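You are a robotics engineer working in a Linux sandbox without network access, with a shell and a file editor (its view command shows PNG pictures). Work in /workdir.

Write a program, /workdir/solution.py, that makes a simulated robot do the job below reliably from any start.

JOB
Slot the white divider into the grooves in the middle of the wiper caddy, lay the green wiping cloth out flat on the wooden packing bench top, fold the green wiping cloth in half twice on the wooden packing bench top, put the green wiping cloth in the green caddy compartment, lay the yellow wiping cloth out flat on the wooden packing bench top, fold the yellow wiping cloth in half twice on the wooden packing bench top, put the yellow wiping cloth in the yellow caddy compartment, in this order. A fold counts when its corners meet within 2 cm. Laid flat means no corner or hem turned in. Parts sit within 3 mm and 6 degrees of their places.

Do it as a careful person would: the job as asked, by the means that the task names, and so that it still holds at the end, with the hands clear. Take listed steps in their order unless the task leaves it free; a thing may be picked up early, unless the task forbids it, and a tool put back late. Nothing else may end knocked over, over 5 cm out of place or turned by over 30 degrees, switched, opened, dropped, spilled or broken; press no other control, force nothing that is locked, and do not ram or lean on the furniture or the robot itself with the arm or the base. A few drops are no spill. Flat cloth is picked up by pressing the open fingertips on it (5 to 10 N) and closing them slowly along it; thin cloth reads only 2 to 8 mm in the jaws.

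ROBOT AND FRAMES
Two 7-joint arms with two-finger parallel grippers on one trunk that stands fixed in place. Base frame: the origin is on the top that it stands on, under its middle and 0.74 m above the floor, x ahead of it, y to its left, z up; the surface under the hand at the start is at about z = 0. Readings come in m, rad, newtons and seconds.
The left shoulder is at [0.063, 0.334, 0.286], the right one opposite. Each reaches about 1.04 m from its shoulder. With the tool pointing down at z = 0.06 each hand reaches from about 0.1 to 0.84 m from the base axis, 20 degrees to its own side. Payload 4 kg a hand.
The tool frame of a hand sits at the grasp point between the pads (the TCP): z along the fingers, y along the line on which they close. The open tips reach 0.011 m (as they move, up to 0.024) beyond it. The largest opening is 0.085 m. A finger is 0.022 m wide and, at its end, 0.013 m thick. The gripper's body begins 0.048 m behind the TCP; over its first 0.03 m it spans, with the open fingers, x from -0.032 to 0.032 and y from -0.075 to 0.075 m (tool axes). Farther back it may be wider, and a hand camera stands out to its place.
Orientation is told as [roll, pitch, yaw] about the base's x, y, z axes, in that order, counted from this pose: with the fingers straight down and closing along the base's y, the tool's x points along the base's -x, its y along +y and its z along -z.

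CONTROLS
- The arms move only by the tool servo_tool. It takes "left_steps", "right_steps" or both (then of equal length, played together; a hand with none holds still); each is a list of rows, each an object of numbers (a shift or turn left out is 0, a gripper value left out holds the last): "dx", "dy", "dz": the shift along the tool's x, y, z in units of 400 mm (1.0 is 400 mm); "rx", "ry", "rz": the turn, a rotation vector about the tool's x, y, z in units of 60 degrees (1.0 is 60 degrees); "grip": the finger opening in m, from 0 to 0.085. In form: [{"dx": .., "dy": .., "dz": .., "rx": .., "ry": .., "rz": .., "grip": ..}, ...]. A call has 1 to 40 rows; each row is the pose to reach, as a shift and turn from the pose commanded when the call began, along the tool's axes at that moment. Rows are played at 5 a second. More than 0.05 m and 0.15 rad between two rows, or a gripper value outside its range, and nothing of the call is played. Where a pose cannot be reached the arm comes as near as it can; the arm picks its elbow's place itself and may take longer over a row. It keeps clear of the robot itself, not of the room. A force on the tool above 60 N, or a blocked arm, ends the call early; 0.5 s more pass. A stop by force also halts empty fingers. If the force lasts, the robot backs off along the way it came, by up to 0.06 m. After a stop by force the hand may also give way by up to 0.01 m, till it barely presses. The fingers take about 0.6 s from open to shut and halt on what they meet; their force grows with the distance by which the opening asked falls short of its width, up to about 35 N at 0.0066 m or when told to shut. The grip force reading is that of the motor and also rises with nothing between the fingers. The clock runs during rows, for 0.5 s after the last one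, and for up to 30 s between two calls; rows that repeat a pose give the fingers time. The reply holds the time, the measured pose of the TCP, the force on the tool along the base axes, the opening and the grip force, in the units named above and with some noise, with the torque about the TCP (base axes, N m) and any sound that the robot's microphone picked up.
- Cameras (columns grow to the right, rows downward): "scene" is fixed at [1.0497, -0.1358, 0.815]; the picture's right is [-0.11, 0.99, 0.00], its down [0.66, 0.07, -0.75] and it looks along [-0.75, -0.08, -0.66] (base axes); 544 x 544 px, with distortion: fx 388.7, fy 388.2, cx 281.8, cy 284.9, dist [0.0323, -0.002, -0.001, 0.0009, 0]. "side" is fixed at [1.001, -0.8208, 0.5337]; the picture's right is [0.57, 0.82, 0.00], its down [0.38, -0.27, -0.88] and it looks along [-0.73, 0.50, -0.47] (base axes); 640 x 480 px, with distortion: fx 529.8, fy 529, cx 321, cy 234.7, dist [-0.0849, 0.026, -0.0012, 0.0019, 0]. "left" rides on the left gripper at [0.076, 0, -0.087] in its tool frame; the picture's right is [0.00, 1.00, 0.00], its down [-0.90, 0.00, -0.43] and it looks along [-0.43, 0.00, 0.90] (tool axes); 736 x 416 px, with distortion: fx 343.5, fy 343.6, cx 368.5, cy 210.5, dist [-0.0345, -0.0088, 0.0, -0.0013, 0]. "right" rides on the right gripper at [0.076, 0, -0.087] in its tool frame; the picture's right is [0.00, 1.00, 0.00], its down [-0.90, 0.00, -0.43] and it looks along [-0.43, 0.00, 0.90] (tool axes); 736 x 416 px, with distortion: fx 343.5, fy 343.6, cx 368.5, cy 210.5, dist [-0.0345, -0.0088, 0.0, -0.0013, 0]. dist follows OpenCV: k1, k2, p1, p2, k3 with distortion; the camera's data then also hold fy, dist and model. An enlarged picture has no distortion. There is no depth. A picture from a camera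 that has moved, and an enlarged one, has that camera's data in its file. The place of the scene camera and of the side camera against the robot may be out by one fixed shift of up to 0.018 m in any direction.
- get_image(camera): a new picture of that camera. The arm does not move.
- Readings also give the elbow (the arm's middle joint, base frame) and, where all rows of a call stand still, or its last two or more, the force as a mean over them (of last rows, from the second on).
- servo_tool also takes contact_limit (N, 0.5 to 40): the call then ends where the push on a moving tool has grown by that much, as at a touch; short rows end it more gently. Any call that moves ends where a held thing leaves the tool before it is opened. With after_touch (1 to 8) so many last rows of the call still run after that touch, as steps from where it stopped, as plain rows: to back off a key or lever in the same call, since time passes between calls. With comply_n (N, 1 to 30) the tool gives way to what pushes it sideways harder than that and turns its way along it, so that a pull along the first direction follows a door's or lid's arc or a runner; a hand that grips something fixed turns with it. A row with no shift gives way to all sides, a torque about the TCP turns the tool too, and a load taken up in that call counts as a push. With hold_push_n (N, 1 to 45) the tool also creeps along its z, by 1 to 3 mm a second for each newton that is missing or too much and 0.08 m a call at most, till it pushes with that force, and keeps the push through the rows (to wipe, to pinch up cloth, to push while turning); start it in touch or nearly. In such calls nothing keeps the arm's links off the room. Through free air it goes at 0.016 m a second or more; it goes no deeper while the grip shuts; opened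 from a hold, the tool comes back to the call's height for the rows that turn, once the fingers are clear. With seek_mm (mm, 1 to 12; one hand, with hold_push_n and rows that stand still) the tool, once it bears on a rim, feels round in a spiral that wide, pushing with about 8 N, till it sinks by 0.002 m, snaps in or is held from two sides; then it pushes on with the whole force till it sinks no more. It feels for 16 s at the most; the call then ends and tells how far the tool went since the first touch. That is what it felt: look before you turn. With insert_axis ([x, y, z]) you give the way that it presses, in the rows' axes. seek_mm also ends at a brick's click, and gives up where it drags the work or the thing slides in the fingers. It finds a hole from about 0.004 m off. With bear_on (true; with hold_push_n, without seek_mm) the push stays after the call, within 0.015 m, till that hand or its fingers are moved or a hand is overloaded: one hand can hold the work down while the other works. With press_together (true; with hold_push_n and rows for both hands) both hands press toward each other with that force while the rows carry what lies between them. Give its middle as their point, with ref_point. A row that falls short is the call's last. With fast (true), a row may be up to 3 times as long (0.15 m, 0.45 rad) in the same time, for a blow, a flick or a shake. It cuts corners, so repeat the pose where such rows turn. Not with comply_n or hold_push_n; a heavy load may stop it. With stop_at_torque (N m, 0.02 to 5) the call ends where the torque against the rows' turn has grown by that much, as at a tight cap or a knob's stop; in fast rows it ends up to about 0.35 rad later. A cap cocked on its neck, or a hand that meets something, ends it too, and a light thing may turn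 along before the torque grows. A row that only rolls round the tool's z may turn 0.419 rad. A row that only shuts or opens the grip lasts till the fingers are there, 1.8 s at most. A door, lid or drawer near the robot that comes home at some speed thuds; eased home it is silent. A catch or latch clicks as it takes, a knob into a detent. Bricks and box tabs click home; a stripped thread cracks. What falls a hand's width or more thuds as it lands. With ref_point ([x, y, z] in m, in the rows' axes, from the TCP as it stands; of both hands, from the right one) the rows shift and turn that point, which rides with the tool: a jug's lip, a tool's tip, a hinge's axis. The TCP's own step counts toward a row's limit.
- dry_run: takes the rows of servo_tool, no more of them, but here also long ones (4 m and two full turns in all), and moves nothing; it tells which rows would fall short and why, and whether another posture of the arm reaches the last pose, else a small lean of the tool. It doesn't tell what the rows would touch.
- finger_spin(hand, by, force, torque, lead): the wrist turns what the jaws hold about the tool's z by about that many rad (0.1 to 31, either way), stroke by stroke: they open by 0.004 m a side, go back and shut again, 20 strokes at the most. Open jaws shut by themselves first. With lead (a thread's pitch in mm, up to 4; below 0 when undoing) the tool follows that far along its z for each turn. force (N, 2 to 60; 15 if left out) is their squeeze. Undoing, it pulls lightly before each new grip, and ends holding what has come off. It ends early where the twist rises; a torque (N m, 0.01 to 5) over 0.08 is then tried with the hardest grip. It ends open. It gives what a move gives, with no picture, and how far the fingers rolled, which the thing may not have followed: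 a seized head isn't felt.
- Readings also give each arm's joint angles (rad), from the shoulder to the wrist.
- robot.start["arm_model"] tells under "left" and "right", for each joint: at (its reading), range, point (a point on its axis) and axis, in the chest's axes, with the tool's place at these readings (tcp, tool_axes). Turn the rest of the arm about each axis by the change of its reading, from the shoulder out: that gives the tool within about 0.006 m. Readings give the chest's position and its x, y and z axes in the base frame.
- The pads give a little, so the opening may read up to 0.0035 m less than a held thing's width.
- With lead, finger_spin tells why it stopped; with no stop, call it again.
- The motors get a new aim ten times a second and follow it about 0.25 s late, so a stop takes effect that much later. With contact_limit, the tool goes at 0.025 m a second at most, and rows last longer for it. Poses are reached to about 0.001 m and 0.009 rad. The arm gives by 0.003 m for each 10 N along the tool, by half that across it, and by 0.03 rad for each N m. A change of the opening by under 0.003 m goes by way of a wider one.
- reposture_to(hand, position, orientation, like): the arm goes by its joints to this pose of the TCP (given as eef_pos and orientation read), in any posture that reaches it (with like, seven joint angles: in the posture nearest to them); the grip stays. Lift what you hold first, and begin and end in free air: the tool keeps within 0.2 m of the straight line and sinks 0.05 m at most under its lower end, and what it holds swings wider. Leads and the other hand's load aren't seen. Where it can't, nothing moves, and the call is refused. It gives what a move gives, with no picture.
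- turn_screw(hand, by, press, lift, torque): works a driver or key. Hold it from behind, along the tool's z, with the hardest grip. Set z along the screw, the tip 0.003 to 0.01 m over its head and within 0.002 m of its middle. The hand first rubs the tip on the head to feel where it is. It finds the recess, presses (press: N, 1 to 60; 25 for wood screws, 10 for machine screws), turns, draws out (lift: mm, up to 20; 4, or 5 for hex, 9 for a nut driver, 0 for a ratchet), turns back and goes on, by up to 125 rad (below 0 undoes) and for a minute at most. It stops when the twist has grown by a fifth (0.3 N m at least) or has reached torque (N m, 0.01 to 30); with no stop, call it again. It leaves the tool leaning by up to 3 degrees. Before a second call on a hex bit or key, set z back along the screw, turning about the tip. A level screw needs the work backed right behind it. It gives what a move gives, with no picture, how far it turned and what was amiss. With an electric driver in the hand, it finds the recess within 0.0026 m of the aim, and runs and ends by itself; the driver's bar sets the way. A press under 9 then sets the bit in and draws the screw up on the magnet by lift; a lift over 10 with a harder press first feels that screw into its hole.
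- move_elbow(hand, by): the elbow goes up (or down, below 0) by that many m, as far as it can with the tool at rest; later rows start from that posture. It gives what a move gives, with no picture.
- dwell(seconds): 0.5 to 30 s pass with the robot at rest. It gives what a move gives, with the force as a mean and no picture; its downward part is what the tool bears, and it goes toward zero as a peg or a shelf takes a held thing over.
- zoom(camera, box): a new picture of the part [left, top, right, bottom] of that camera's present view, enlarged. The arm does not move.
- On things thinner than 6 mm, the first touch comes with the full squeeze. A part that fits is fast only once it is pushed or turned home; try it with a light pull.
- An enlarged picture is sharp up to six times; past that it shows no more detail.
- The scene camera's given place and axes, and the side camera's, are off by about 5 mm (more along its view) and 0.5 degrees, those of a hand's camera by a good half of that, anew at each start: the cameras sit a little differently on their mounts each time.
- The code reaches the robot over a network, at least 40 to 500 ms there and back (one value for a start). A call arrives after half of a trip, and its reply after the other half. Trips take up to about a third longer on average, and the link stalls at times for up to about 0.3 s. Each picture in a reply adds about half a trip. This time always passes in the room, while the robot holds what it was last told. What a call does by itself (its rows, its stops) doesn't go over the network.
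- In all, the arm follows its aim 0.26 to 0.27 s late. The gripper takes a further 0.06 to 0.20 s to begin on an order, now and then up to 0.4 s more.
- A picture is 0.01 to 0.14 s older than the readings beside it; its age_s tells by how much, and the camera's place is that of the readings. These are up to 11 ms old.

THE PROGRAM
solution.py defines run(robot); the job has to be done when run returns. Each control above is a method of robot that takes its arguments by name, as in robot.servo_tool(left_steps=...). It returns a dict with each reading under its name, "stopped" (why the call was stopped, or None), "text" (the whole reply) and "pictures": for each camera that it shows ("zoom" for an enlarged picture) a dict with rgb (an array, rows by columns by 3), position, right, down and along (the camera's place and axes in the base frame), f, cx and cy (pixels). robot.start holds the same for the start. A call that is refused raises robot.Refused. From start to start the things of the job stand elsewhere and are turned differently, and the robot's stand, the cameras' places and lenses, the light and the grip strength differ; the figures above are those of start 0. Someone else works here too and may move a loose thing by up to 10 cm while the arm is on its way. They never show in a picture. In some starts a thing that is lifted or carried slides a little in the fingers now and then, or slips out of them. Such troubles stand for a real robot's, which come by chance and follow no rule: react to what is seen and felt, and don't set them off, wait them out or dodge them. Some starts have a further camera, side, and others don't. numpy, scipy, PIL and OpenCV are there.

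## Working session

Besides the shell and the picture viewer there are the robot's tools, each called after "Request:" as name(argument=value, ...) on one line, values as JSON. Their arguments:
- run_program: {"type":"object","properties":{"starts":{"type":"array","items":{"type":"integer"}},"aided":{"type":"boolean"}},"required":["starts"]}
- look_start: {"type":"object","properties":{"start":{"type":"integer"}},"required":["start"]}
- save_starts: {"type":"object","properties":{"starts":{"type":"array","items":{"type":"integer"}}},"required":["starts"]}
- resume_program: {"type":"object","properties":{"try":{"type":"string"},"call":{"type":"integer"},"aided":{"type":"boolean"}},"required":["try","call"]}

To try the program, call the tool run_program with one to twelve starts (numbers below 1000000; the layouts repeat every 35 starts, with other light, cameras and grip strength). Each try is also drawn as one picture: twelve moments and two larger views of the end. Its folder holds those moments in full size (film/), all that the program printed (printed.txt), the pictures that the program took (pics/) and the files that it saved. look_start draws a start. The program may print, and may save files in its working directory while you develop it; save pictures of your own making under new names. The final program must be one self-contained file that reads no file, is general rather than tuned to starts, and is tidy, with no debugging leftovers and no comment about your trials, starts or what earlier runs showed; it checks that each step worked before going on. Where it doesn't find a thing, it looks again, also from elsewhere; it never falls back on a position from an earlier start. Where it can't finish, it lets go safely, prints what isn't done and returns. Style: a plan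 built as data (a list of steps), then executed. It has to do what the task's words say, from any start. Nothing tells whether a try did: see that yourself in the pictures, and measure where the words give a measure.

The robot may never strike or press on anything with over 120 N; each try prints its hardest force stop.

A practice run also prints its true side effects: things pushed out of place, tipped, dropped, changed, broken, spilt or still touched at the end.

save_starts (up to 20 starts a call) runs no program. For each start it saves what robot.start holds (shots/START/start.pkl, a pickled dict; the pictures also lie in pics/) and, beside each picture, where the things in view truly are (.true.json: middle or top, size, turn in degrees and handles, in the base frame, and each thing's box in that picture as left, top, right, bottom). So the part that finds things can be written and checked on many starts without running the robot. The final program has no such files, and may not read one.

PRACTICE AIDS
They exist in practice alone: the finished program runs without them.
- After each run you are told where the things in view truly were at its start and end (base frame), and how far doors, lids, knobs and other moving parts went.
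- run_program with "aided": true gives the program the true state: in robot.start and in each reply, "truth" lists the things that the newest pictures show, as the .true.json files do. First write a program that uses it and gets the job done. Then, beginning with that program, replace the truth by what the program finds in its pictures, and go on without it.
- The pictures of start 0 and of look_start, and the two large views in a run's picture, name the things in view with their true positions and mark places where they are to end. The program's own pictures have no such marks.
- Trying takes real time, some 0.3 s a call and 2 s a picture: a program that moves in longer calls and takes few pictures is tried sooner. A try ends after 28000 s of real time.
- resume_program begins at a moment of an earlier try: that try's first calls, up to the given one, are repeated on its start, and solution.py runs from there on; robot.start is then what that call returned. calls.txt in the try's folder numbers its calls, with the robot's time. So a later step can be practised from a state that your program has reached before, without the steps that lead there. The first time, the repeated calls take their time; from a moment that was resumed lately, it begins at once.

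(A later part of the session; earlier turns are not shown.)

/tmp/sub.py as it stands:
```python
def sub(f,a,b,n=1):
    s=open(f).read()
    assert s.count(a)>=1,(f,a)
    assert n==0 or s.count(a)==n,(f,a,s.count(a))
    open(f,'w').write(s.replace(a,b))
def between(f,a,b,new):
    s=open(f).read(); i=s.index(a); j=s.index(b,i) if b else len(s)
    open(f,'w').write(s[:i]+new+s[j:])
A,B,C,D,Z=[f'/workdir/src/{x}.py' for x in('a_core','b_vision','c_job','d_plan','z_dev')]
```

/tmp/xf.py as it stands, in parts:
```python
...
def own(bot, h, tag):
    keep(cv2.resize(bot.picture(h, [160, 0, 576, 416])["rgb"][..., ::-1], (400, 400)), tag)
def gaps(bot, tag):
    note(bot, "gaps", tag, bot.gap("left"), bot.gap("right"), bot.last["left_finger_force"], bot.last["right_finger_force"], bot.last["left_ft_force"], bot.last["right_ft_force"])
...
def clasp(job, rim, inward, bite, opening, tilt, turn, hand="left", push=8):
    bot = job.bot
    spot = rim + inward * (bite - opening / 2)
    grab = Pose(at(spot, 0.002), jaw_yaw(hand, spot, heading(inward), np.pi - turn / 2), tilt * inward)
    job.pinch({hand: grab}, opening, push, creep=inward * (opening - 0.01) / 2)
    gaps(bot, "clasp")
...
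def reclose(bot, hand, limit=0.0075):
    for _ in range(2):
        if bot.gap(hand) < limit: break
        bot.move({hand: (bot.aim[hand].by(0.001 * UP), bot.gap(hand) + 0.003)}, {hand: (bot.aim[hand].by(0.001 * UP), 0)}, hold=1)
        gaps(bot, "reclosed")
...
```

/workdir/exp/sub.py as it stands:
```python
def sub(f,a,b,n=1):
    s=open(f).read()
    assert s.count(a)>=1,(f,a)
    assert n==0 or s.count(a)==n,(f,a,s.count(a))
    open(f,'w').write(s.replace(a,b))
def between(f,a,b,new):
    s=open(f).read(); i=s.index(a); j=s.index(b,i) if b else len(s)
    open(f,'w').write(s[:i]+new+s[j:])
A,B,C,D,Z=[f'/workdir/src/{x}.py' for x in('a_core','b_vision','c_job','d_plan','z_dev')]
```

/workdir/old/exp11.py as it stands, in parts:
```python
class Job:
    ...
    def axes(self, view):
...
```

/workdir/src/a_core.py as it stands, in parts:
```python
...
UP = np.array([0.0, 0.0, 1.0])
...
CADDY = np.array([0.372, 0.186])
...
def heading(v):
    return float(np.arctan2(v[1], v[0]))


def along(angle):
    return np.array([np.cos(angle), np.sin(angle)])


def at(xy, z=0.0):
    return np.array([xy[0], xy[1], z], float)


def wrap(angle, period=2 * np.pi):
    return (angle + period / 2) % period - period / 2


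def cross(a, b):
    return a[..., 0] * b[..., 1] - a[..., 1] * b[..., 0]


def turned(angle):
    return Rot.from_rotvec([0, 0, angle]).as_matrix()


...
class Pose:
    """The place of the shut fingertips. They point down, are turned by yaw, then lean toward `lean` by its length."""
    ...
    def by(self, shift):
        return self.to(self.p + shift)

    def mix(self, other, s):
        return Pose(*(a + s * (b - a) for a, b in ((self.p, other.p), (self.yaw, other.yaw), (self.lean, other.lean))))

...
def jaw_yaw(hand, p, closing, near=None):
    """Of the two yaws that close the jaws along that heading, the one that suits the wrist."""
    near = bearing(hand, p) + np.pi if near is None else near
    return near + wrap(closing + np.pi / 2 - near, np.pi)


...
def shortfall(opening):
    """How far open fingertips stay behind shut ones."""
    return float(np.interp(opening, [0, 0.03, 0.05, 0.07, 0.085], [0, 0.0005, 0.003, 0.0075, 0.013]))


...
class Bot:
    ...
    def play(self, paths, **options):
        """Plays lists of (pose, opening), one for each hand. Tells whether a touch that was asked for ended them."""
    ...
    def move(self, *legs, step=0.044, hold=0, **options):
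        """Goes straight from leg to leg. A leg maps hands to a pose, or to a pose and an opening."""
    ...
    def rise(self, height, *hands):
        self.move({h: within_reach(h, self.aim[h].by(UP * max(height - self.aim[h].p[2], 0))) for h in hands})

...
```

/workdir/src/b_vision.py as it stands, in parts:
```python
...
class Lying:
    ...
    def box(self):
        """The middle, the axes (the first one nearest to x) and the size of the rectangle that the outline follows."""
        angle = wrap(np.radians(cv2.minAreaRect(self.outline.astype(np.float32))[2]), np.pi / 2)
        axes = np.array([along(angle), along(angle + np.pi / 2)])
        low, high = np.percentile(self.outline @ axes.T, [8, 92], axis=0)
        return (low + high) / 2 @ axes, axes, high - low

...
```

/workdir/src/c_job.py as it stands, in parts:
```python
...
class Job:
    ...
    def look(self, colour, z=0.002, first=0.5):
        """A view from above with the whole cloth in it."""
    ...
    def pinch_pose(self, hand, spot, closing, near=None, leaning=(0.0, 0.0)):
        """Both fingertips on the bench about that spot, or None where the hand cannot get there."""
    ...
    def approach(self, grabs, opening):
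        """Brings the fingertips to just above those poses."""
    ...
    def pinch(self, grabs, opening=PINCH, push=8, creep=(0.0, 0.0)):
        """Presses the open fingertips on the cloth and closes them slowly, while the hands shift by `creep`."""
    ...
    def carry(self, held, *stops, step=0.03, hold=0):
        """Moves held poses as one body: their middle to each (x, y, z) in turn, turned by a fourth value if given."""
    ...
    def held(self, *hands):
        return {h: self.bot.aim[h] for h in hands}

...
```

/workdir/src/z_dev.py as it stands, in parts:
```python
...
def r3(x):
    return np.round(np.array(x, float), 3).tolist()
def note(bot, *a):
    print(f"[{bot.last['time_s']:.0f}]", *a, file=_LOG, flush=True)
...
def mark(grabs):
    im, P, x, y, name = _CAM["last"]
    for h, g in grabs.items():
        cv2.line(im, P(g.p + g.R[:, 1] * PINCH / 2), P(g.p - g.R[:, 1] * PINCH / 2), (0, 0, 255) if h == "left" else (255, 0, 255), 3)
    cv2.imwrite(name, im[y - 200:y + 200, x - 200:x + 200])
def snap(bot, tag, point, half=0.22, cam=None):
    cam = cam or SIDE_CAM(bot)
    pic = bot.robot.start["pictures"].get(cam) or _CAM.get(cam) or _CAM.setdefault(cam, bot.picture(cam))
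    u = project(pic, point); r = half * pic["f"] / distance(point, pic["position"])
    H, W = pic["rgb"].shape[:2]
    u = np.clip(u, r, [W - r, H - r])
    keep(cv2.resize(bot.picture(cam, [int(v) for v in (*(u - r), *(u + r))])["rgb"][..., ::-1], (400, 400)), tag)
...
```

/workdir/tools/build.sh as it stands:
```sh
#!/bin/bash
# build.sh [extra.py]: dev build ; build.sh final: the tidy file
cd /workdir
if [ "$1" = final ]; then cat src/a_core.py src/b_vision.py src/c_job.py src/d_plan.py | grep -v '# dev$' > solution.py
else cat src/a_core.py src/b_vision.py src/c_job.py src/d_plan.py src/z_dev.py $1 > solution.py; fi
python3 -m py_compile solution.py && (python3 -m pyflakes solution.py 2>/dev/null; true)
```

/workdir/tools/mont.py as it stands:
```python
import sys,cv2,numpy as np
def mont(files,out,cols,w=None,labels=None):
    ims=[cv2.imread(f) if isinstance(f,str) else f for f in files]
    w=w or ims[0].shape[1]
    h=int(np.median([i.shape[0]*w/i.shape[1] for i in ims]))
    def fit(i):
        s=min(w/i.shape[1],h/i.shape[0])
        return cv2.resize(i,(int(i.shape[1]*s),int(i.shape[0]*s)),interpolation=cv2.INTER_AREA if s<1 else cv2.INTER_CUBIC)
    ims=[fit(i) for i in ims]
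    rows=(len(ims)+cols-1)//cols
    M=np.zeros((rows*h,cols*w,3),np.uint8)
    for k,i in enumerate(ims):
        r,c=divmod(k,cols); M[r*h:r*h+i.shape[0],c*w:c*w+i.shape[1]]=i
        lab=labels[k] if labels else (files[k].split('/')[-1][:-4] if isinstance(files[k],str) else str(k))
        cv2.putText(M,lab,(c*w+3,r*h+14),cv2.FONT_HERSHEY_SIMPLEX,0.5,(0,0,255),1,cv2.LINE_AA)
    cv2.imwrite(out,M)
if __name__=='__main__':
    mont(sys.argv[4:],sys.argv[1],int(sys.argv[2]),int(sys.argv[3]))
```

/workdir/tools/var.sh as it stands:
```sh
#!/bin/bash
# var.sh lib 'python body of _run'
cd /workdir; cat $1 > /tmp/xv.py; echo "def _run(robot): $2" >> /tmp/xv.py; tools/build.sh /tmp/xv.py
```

Request:
resume_program(try="048_start8", call=56)

```text
start 8: the program ran to its end; ended at 161 s after 19 calls; force stops 0; side effects: none; picture: runs/052_start8/film.png
truly, at the start (base frame, m): white divider middle [0.415, 0.525, 0.018], turned 48.0 degrees; green wiping cloth middle [0.404, -0.317, 0.016]; wooden packing bench top top [0.17, 0.175, 0.0], turned -90.0 degrees; green caddy compartment top [0.44, 0.315, 0.004], turned 90.0 degrees; yellow wiping cloth middle [0.132, -0.185, 0.021]; yellow caddy compartment top [0.25, 0.315, 0.004], turned 90.0 degrees; wiper caddy middle [0.345, 0.315, 0.02], turned 90.0 degrees
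truly, at the end (base frame, m): white divider middle [0.415, 0.525, 0.018], turned 48.0 degrees; green wiping cloth middle [0.459, 0.049, 0.007]; wooden packing bench top top [0.17, 0.175, 0.0], turned -90.0 degrees; green caddy compartment top [0.44, 0.315, 0.004], turned 90.0 degrees; yellow wiping cloth middle [0.132, -0.185, 0.021]; yellow caddy compartment top [0.25, 0.315, 0.004], turned 90.0 degrees; wiper caddy middle [0.345, 0.315, 0.02], turned 90.0 degrees
```

```bash
cd /workdir; tools/var.sh /tmp/xf.py 'one(start(robot), opening=0.066, push=3, du=0.015, lean=0.8)'
```

```text
(no output)
```

Request:
resume_program(try="048_start8", call=56)

```text
start 8: the program ran to its end; ended at 172 s after 19 calls; force stops 0; side effects: none; picture: runs/053_start8/film.png
truly, at the start (base frame, m): white divider middle [0.415, 0.525, 0.018], turned 48.0 degrees; green wiping cloth middle [0.404, -0.317, 0.016]; wooden packing bench top top [0.17, 0.175, 0.0], turned -90.0 degrees; green caddy compartment top [0.44, 0.315, 0.004], turned 90.0 degrees; yellow wiping cloth middle [0.132, -0.185, 0.021]; yellow caddy compartment top [0.25, 0.315, 0.004], turned 90.0 degrees; wiper caddy middle [0.345, 0.315, 0.02], turned 90.0 degrees
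truly, at the end (base frame, m): white divider middle [0.415, 0.525, 0.018], turned 48.0 degrees; green wiping cloth middle [0.461, 0.047, 0.007]; wooden packing bench top top [0.17, 0.175, 0.0], turned -90.0 degrees; green caddy compartment top [0.44, 0.315, 0.004], turned 90.0 degrees; yellow wiping cloth middle [0.132, -0.185, 0.021]; yellow caddy compartment top [0.25, 0.315, 0.004], turned 90.0 degrees; wiper caddy middle [0.345, 0.315, 0.02], turned 90.0 degrees
```

```bash
cd /workdir; cat > tools/multi.sh <<'E'
#!/bin/bash
# multi.sh 'NNN NNN ..' width cols tagre
cd /workdir
python3 - "$1" "$2" "$3" "$4" <<'PY'
import sys,glob,re; sys.path.insert(0,'tools')
from mont import mont
F=[];Lb=[]
for n in sys.argv[1].split():
  for d in sorted(glob.glob(f'runs/{n}_start*')):
    for f in sorted(glob.glob(d+'/v[0-9]*.png'),key=lambda f:int(f.split('/v')[-1].split('_')[0])):
        t=f.split('/')[-1][1:-4]
        if re.fullmatch(sys.argv[4],t.split('_')[1]): F.append(f);Lb.append(n+':'+t)
mont(F,'view/a.png',int(sys.argv[3]),int(sys.argv[2]),Lb)
PY
for n in $1; do echo $n $(grep -hE 'gaps|!|Error|Trouble' runs/${n}_*/log.txt | sed -E 's/\[[0-9]+\] gaps //; s/ \[.*//; s/0\.08[0-9]+ //' | cut -c1-100| tr '\n' ';'); done
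E
chmod +x tools/multi.sh; tools/multi.sh '051 052 053' 380 4 'pinch|hang|laid|fine'
```

```text
051 shut 0.0088 33.0 0.1;reclosed 0.0088 30.0 0.0;reclosed 0.0084 32.3 0.1;hang 0.0081 32.5 0.0;laid 0.0081 32.6 0.1;
052 shut 0.0023 32.8 0.0;hang 0.0023 33.1 0.1;laid 0.0023 32.7 0.0;
053 shut 0.0064 9.1 0.0;hang 0.0033 32.9 0.1;laid 0.0033 32.8 0.1;
```

View /workdir/view/a.png

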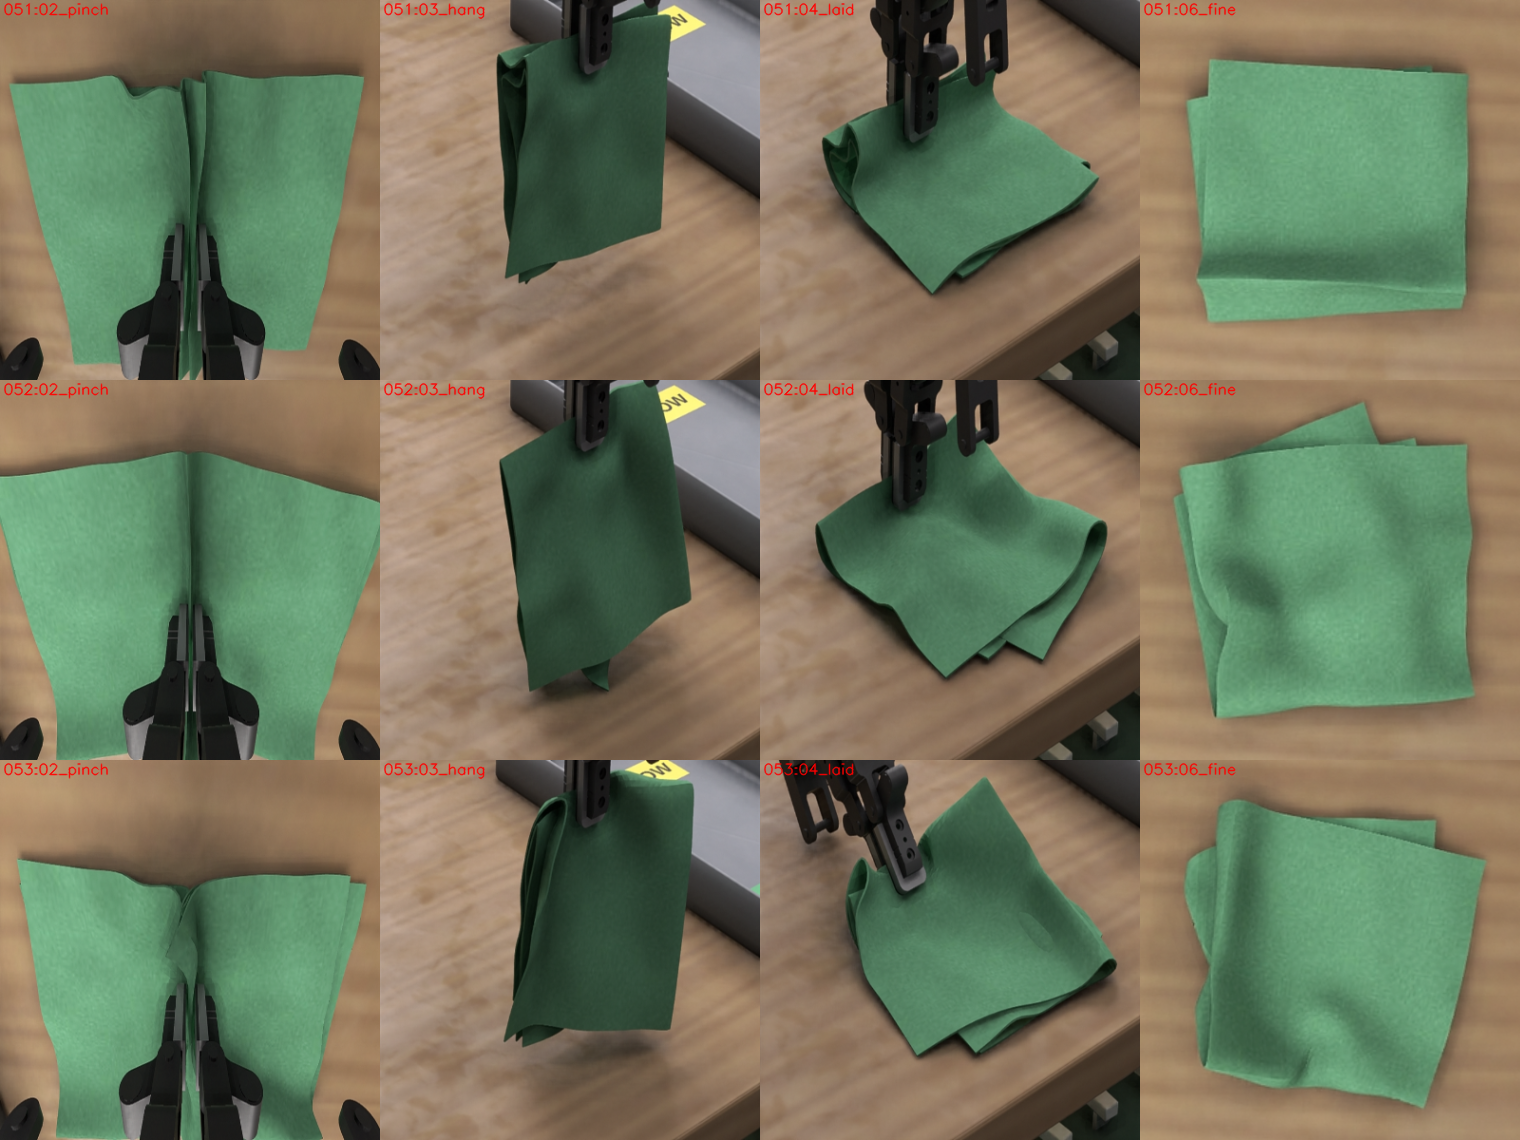

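```bash
cd /workdir; cat >> /tmp/xf.py <<'E'
def flat_lay(job, hand, way, lean=1.2, low=0.04, colour="green", end=None):
    """way: direction of the drag"""
    bot = job.bot; p = bot.aim[hand]; end = p.p[:2] + 0.06 * way if end is None else end
    def go(*path, **k): bot.move(*({hand: Pose(at(end - way * back, z), p.yaw, -way * lean * s)} for back, z, s in path), **k)
    go((0.08, 0.125, 0.3), (0.11, 0.12, 0.7), (0.11, 0.11, 1), step=0.03, hold=1)
    gaps(bot, "leaned"); snap(bot, "leaned", [*(end - 0.13 * way), 0.07], 0.1, cam="scene")
    go((0.08, 0.085, 1), (0.03, low + 0.01, 1), (0, low, 1), step=0.02, hold=1)
    gaps(bot, "laid"); snap(bot, "laid", [*(end - 0.04 * way), 0.02], 0.1, cam="scene")
    bot.move({hand: (bot.aim[hand].by(0.004 * UP), 0.02)})
    go((-0.02, low + 0.004, 0.85), (-0.045, low + 0.006, 0.6), (-0.06, 0.12, 0.2), step=0.02)
    job.where[colour] = end - 0.03 * way
    job.look(colour, 0.007, 0.36)
def one_flat(job, opening=0.066, push=4, du=0.0, dv=0.0, hand="right", **k):
    bot = job.bot
    centre, (u, v), size = job.view.box()
    job.pinch({hand: job.pinch_pose(hand, centre + du * u + dv * v, v, np.pi)}, opening, push); gaps(bot, "shut")
    reclose(bot, hand, 0.0095)
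    own(bot, hand, "pinch")
    job.carry(job.held(hand), (*bot.aim[hand].p[:2], 0.125), step=0.025, hold=1)
    gaps(bot, "hang")
    flat_lay(job, hand, job.side * v, **k)
E
tools/var.sh /tmp/xf.py 'one_flat(start(robot), push=6, du=-0.01)'
```

```text
(no output)
```

Request:
resume_program(try="048_start8", call=56)

```text
start 8: the program ran to its end; ended at 157 s after 19 calls; force stops 0; side effects: none; picture: runs/054_start8/film.png
truly, at the start (base frame, m): white divider middle [0.415, 0.525, 0.018], turned 48.0 degrees; green wiping cloth middle [0.404, -0.317, 0.016]; wooden packing bench top top [0.17, 0.175, 0.0], turned -90.0 degrees; green caddy compartment top [0.44, 0.315, 0.004], turned 90.0 degrees; yellow wiping cloth middle [0.132, -0.185, 0.021]; yellow caddy compartment top [0.25, 0.315, 0.004], turned 90.0 degrees; wiper caddy middle [0.345, 0.315, 0.02], turned 90.0 degrees
truly, at the end (base frame, m): white divider middle [0.415, 0.525, 0.018], turned 48.0 degrees; green wiping cloth middle [0.449, 0.006, 0.006]; wooden packing bench top top [0.17, 0.175, 0.0], turned -90.0 degrees; green caddy compartment top [0.44, 0.315, 0.004], turned 90.0 degrees; yellow wiping cloth middle [0.132, -0.185, 0.021]; yellow caddy compartment top [0.25, 0.315, 0.004], turned 90.0 degrees; wiper caddy middle [0.345, 0.315, 0.02], turned 90.0 degrees
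```

```bash
cd /workdir; tools/var.sh /tmp/xf.py 'one_flat(start(robot), opening=0.08, push=5)'
```

```text
(no output)
```

Request:
resume_program(try="048_start8", call=56)

```text
start 8: the program ran to its end; ended at 164 s after 19 calls; force stops 0; side effects: none; picture: runs/055_start8/film.png
truly, at the start (base frame, m): white divider middle [0.415, 0.525, 0.018], turned 48.0 degrees; green wiping cloth middle [0.404, -0.317, 0.016]; wooden packing bench top top [0.17, 0.175, 0.0], turned -90.0 degrees; green caddy compartment top [0.44, 0.315, 0.004], turned 90.0 degrees; yellow wiping cloth middle [0.132, -0.185, 0.021]; yellow caddy compartment top [0.25, 0.315, 0.004], turned 90.0 degrees; wiper caddy middle [0.345, 0.315, 0.02], turned 90.0 degrees
truly, at the end (base frame, m): white divider middle [0.415, 0.525, 0.018], turned 48.0 degrees; green wiping cloth middle [0.45, 0.009, 0.007]; wooden packing bench top top [0.17, 0.175, 0.0], turned -90.0 degrees; green caddy compartment top [0.44, 0.315, 0.004], turned 90.0 degrees; yellow wiping cloth middle [0.132, -0.185, 0.021]; yellow caddy compartment top [0.25, 0.315, 0.004], turned 90.0 degrees; wiper caddy middle [0.345, 0.315, 0.02], turned 90.0 degrees
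truly, parts that move: blue sample box left front ear turns from 90 (shut) to 0 (open) degrees: -0 at the start, -0 to -0 on the way, -0 at the end
```

```bash
cd /workdir; tools/multi.sh '054 055' 380 4 'pinch|leaned|laid|fine'
```

```text
054 shut 0.0087 0.1 33.1;hang 0.0087 0.0 32.8;leaned 0.008 0.0 31.7;laid 0.008 0.1 32.2;
055 shut 0.0076 0.0 14.2;hang 0.0076 0.1 14.0;leaned 0.0075 0.0 12.0;laid 0.0075 0.2 12.6;
```

View /workdir/view/a.png

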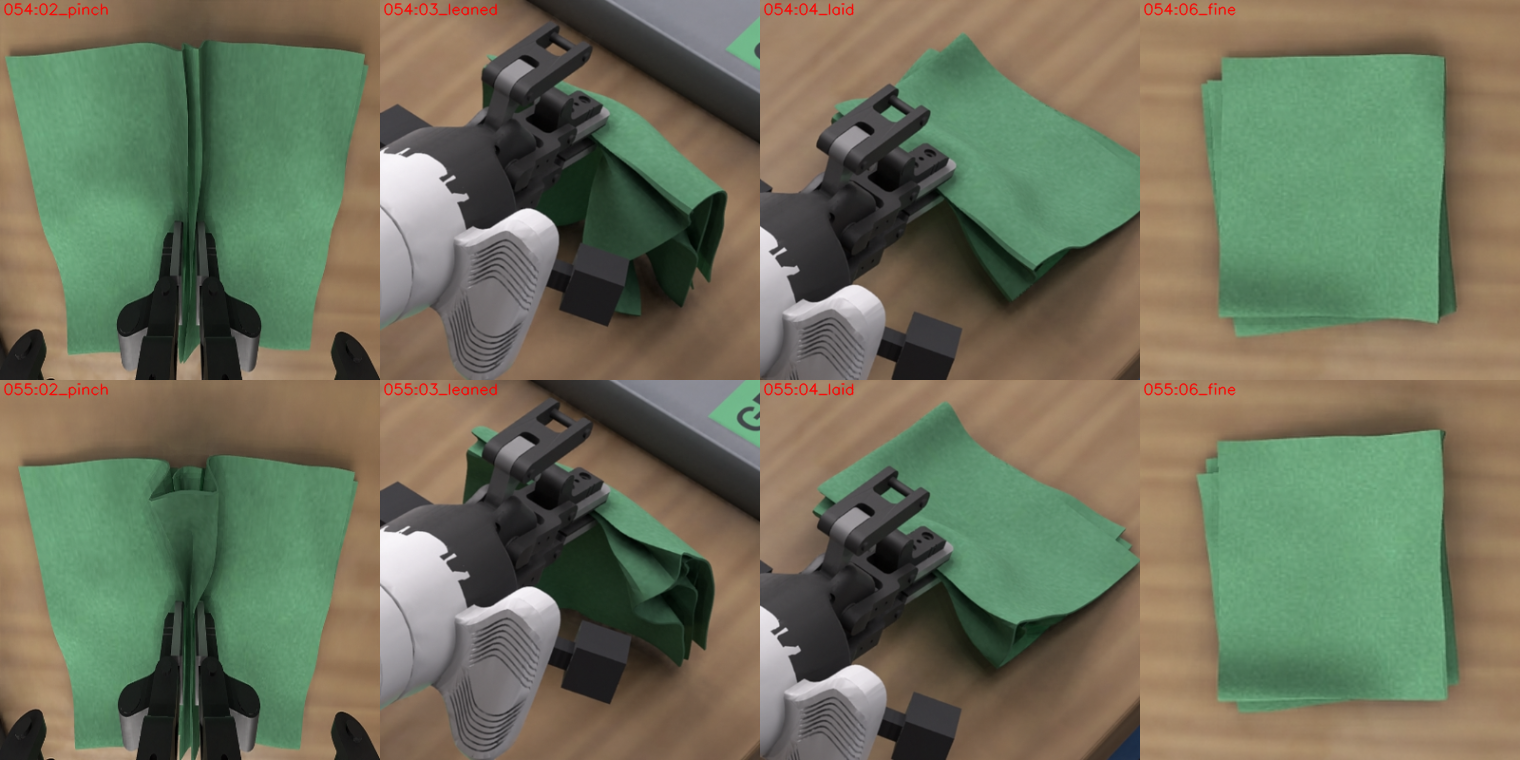

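```bash
cd /workdir
python3 - <<'E'
exec(open('/tmp/sub.py').read())
sub('/tmp/xf.py','hand="right", **k):','hand="right", skew=0.055, **k):')
sub('/tmp/xf.py','''centre + du * u + dv * v, v, np.pi)}, opening, push); gaps(bot, "shut")
    reclose(bot, hand, 0.0095)''','''centre + du * u + dv * v, along(heading(v) + job.side * skew), np.pi)}, opening, push); gaps(bot, "shut")
    reclose(bot, hand, 0.0095)''')
E
cat >> /tmp/xf.py <<'E'
def stow2(job, bite=0.045, opening=0.06, colour="green", hand="left", du=0.0):
    bot = job.bot
    centre, (u, v), size = job.view.box()
    inward = job.side * v; way = -job.side * job.axes[1]
    turn = wrap(heading(way) - heading(-inward))
    clasp(job, centre - inward * size[1] / 2 + du * u, inward, bite, opening, 0.08, 0, hand)
    snap(bot, "clasp", [*(centre - 0.03 * inward), 0.02], 0.09, cam="scene")
    goal = job.caddy + job.half[colour] * job.axes[0] * (CADDY[0] / 4 + 0.002)
    held = job.held(hand); start = held[hand].p[:2]; goal = goal + du * job.axes[0]
    job.carry(held, (*start, 0.02), (*start, 0.06), (*(goal - 0.125 * way), 0.085, turn), step=0.025)
    path = ((-0.07, 0.07), (-0.02, 0.05), (0.015, 0.028), (0.028, 0.012))
    job.carry(held, *((*(goal + way * s), z, turn) for s, z in path), step=0.02, hold=1)
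    gaps(bot, "in"); snap(bot, "in", [*goal, 0.02], 0.1, cam="scene")
    bot.play({hand: [(bot.aim[hand].by(at(way * (gap - 0.012) / 3)), gap) for gap in (0.02, 0.028, 0.036, 0.044, 0.044)]})
    bot.move(*({hand: bot.aim[hand].by(at(way * s, z))} for s, z in ((0.002, 0.012), (0.015, 0.035), (0.015, 0.13))), step=0.025)
    job.where[colour] = goal
    job.look(colour, 0.011, 0.36)
    snap(bot, "stowed", [*goal, 0.02], 0.1, cam="scene")
E
tools/var.sh /tmp/xf.py 'job = start(robot); one_flat(job, opening=0.06, push=8, du=-0.005); stow2(job)'
```

```text
(no output)
```

Request:
resume_program(try="048_start8", call=56)

```text
start 8: the program ran to its end; ended at 184 s after 32 calls; force stops 0; side effects: none; picture: runs/056_start8/film.png
truly, at the start (base frame, m): white divider middle [0.415, 0.525, 0.018], turned 48.0 degrees; green wiping cloth middle [0.404, -0.317, 0.016]; wooden packing bench top top [0.17, 0.175, 0.0], turned -90.0 degrees; green caddy compartment top [0.44, 0.315, 0.004], turned 90.0 degrees; yellow wiping cloth middle [0.132, -0.185, 0.021]; yellow caddy compartment top [0.25, 0.315, 0.004], turned 90.0 degrees; wiper caddy middle [0.345, 0.315, 0.02], turned 90.0 degrees
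truly, at the end (base frame, m): white divider middle [0.415, 0.525, 0.018], turned 48.0 degrees; green wiping cloth middle [0.435, 0.242, 0.014]; wooden packing bench top top [0.17, 0.175, 0.0], turned -90.0 degrees; green caddy compartment top [0.44, 0.315, 0.004], turned 90.0 degrees; yellow wiping cloth middle [0.132, -0.185, 0.021]; yellow caddy compartment top [0.25, 0.315, 0.004], turned 90.0 degrees; wiper caddy middle [0.345, 0.315, 0.02], turned 90.0 degrees
```

```bash
cd /workdir; tools/var.sh /tmp/xf.py 'job = start(robot); one_flat(job, opening=0.07, push=7, du=-0.01); stow2(job, du=0.025)'
```

```text
(no output)
```

Request:
resume_program(try="048_start8", call=56)

```text
start 8: the program ran to its end; ended at 180 s after 32 calls; force stops 0; side effects: none; picture: runs/057_start8/film.png
truly, at the start (base frame, m): white divider middle [0.415, 0.525, 0.018], turned 48.0 degrees; green wiping cloth middle [0.404, -0.317, 0.016]; wooden packing bench top top [0.17, 0.175, 0.0], turned -90.0 degrees; green caddy compartment top [0.44, 0.315, 0.004], turned 90.0 degrees; yellow wiping cloth middle [0.132, -0.185, 0.021]; yellow caddy compartment top [0.25, 0.315, 0.004], turned 90.0 degrees; wiper caddy middle [0.345, 0.315, 0.02], turned 90.0 degrees
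truly, at the end (base frame, m): white divider middle [0.415, 0.525, 0.018], turned 48.0 degrees; green wiping cloth middle [0.445, 0.29, 0.018]; wooden packing bench top top [0.17, 0.175, 0.0], turned -90.0 degrees; green caddy compartment top [0.44, 0.315, 0.004], turned 90.0 degrees; yellow wiping cloth middle [0.132, -0.185, 0.021]; yellow caddy compartment top [0.25, 0.315, 0.004], turned 90.0 degrees; wiper caddy middle [0.345, 0.315, 0.02], turned 90.0 degrees
```

```bash
cd /workdir; tools/multi.sh '056 057' 380 4 'pinch|laid|fine|clasp|in|stowed|leaned'
```

```text
056 shut 0.0052 0.0 5.3;hang 0.0027 0.1 32.5;leaned 0.0027 0.2 33.6;laid 0.0027 0.0 32.9;clasp 0.0105 31.2 0.1;in 0.0101 28.7 0.0;
057 shut 0.0083 0.1 29.9;hang 0.0083 0.0 29.5;leaned 0.0076 0.0 27.5;laid 0.0076 0.1 28.0;clasp 0.0084 16.3 0.1;in 0.0067 11.1 0.1;
```

View /workdir/view/a.png

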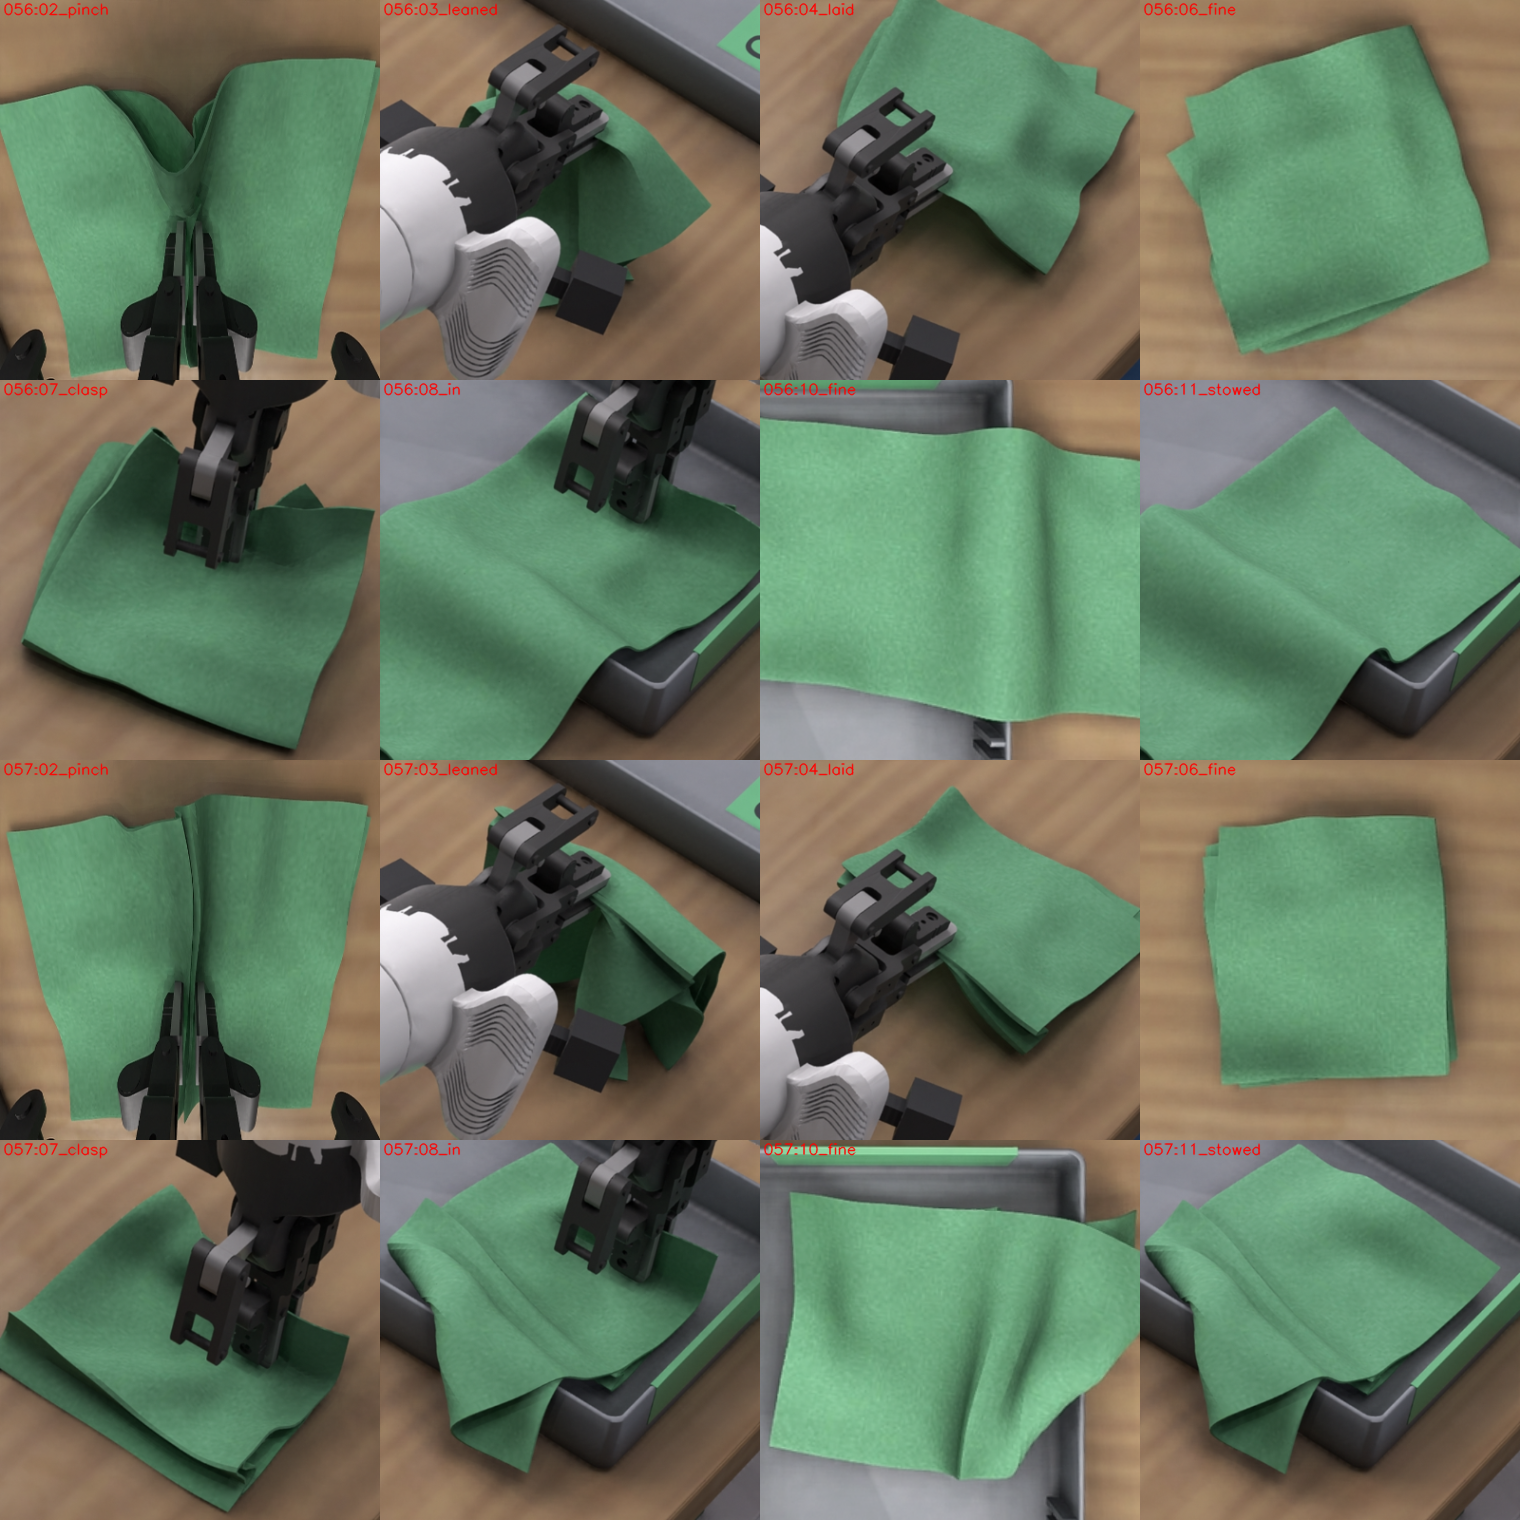

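```bash
cd /workdir
cat >> /tmp/xf.py <<'E'
def true_up(job, h, f, phi, shift=0.0, hand="left", push=3, opening=0.06, inset=0.016, z=0.007, colour="green"):
    """h: way to the hems, f: way to the first fold"""
    bot = job.bot
    centre, axes, size = job.view.box()
    h = max((*axes, *-axes), key=lambda a: a @ h); f = max((*axes, *-axes), key=lambda a: a @ f)
    lh, lf = np.abs(axes @ h) @ size, np.abs(axes @ f) @ size
    spot = centre + f * (lf / 2 - inset) + h * (lh / 2 - opening / 2 - 0.025)
    pivot = centre - h * lh / 2; angle = phi * np.sign(cross(h, f))
    g = Pose(at(spot, z), jaw_yaw(hand, spot, heading(h), bot.aim[hand].yaw))
    mark({hand: g})
    job.approach({hand: g}, opening)
    bot.play({hand: [(bot.aim[hand].by(-0.004 * UP), opening)] * 6}, hold_push_n=push)
    a = bot.aim[hand]; note(bot, "gaps pressed", r3(a.p[2] + shortfall(opening)), bot.last[hand + "_ft_force"][2])
    b = Pose(at(pivot + shift * h) + turned(angle) @ (a.p - at(pivot)), a.yaw + angle)
    bot.play({hand: [(a.mix(b, s), opening) for s in (*np.linspace(0, 1, 6)[1:], 1)]}, hold_push_n=push)
    snap(bot, "drag", [*centre, 0.02], 0.1, cam="scene")
    bot.rise(0.1, hand)
    job.look(colour, 0.007, 0.36)
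E
tools/var.sh /tmp/xf.py 'job = start(robot); one(job, opening=0.07, push=6, du=-0.01); true_up(job, along(0), along(np.pi / 2), 0.12); job.stow("green")'
```

```text
(no output)
```

Request:
resume_program(try="048_start8", call=56)

```text
start 8: the program ran to its end; ended at 224 s after 52 calls; force stops 0; side effects: none; picture: runs/058_start8/film.png
truly, at the start (base frame, m): white divider middle [0.415, 0.525, 0.018], turned 48.0 degrees; green wiping cloth middle [0.404, -0.317, 0.016]; wooden packing bench top top [0.17, 0.175, 0.0], turned -90.0 degrees; green caddy compartment top [0.44, 0.315, 0.004], turned 90.0 degrees; yellow wiping cloth middle [0.132, -0.185, 0.021]; yellow caddy compartment top [0.25, 0.315, 0.004], turned 90.0 degrees; wiper caddy middle [0.345, 0.315, 0.02], turned 90.0 degrees
truly, at the end (base frame, m): white divider middle [0.415, 0.525, 0.018], turned 48.0 degrees; green wiping cloth middle [0.436, 0.314, 0.01]; wooden packing bench top top [0.17, 0.175, 0.0], turned -90.0 degrees; green caddy compartment top [0.44, 0.315, 0.004], turned 90.0 degrees; yellow wiping cloth middle [0.132, -0.185, 0.021]; yellow caddy compartment top [0.25, 0.315, 0.004], turned 90.0 degrees; wiper caddy middle [0.345, 0.315, 0.02], turned 90.0 degrees
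```

```bash
cd /workdir; tools/multi.sh '058' 380 4 'pinch|hang|laid|fine|clasp|drag|stow|stowed'; cat runs/058*/calls.txt | tail -42 | cut -c1-60 | tr '\n' ';'
```

```text
058 shut 0.008 31.0 0.1;reclosed 0.008 32.7 0.0;reclosed 0.008 30.2 0.0;hang 0.0072 29.2 0.0;laid 0.0072 29.0 0.2;pressed 0.004 3.2;
67 149.5 s zoom;68 153.8 s servo_tool;69 153.8 s get_image;70 154.2 s zoom;71 156.0 s servo_tool;72 159.2 s servo_tool;73 159.3 s zoom;74 160.6 s servo_tool;75 161.9 s servo_tool;76 166.1 s servo_tool;77 166.2 s zoom;78 170.5 s servo_tool;79 172.3 s servo_tool;80 174.1 s servo_tool;81 174.2 s get_image;82 174.3 s zoom;83 175.5 s servo_tool;84 179.5 s servo_tool;85 179.5 s zoom;86 182.8 s servo_tool;87 182.8 s get_image;88 185.1 s reposture_to;89 189.3 s servo_tool;90 189.3 s get_image;91 194.1 s servo_tool;92 194.1 s zoom;93 196.3 s reposture_to;94 201.0 s servo_tool;95 202.8 s servo_tool;96 206.2 s servo_tool;97 207.2 s servo_tool;98 207.2 s get_image;99 207.3 s zoom;100 213.2 s servo_tool;101 213.2 s zoom;102 216.5 s servo_tool;103 218.1 s servo_tool;104 220.1 s servo_tool;105 221.7 s servo_tool;106 221.7 s zoom;107 224.0 s reposture_to;108 224.4 s zoom;
```

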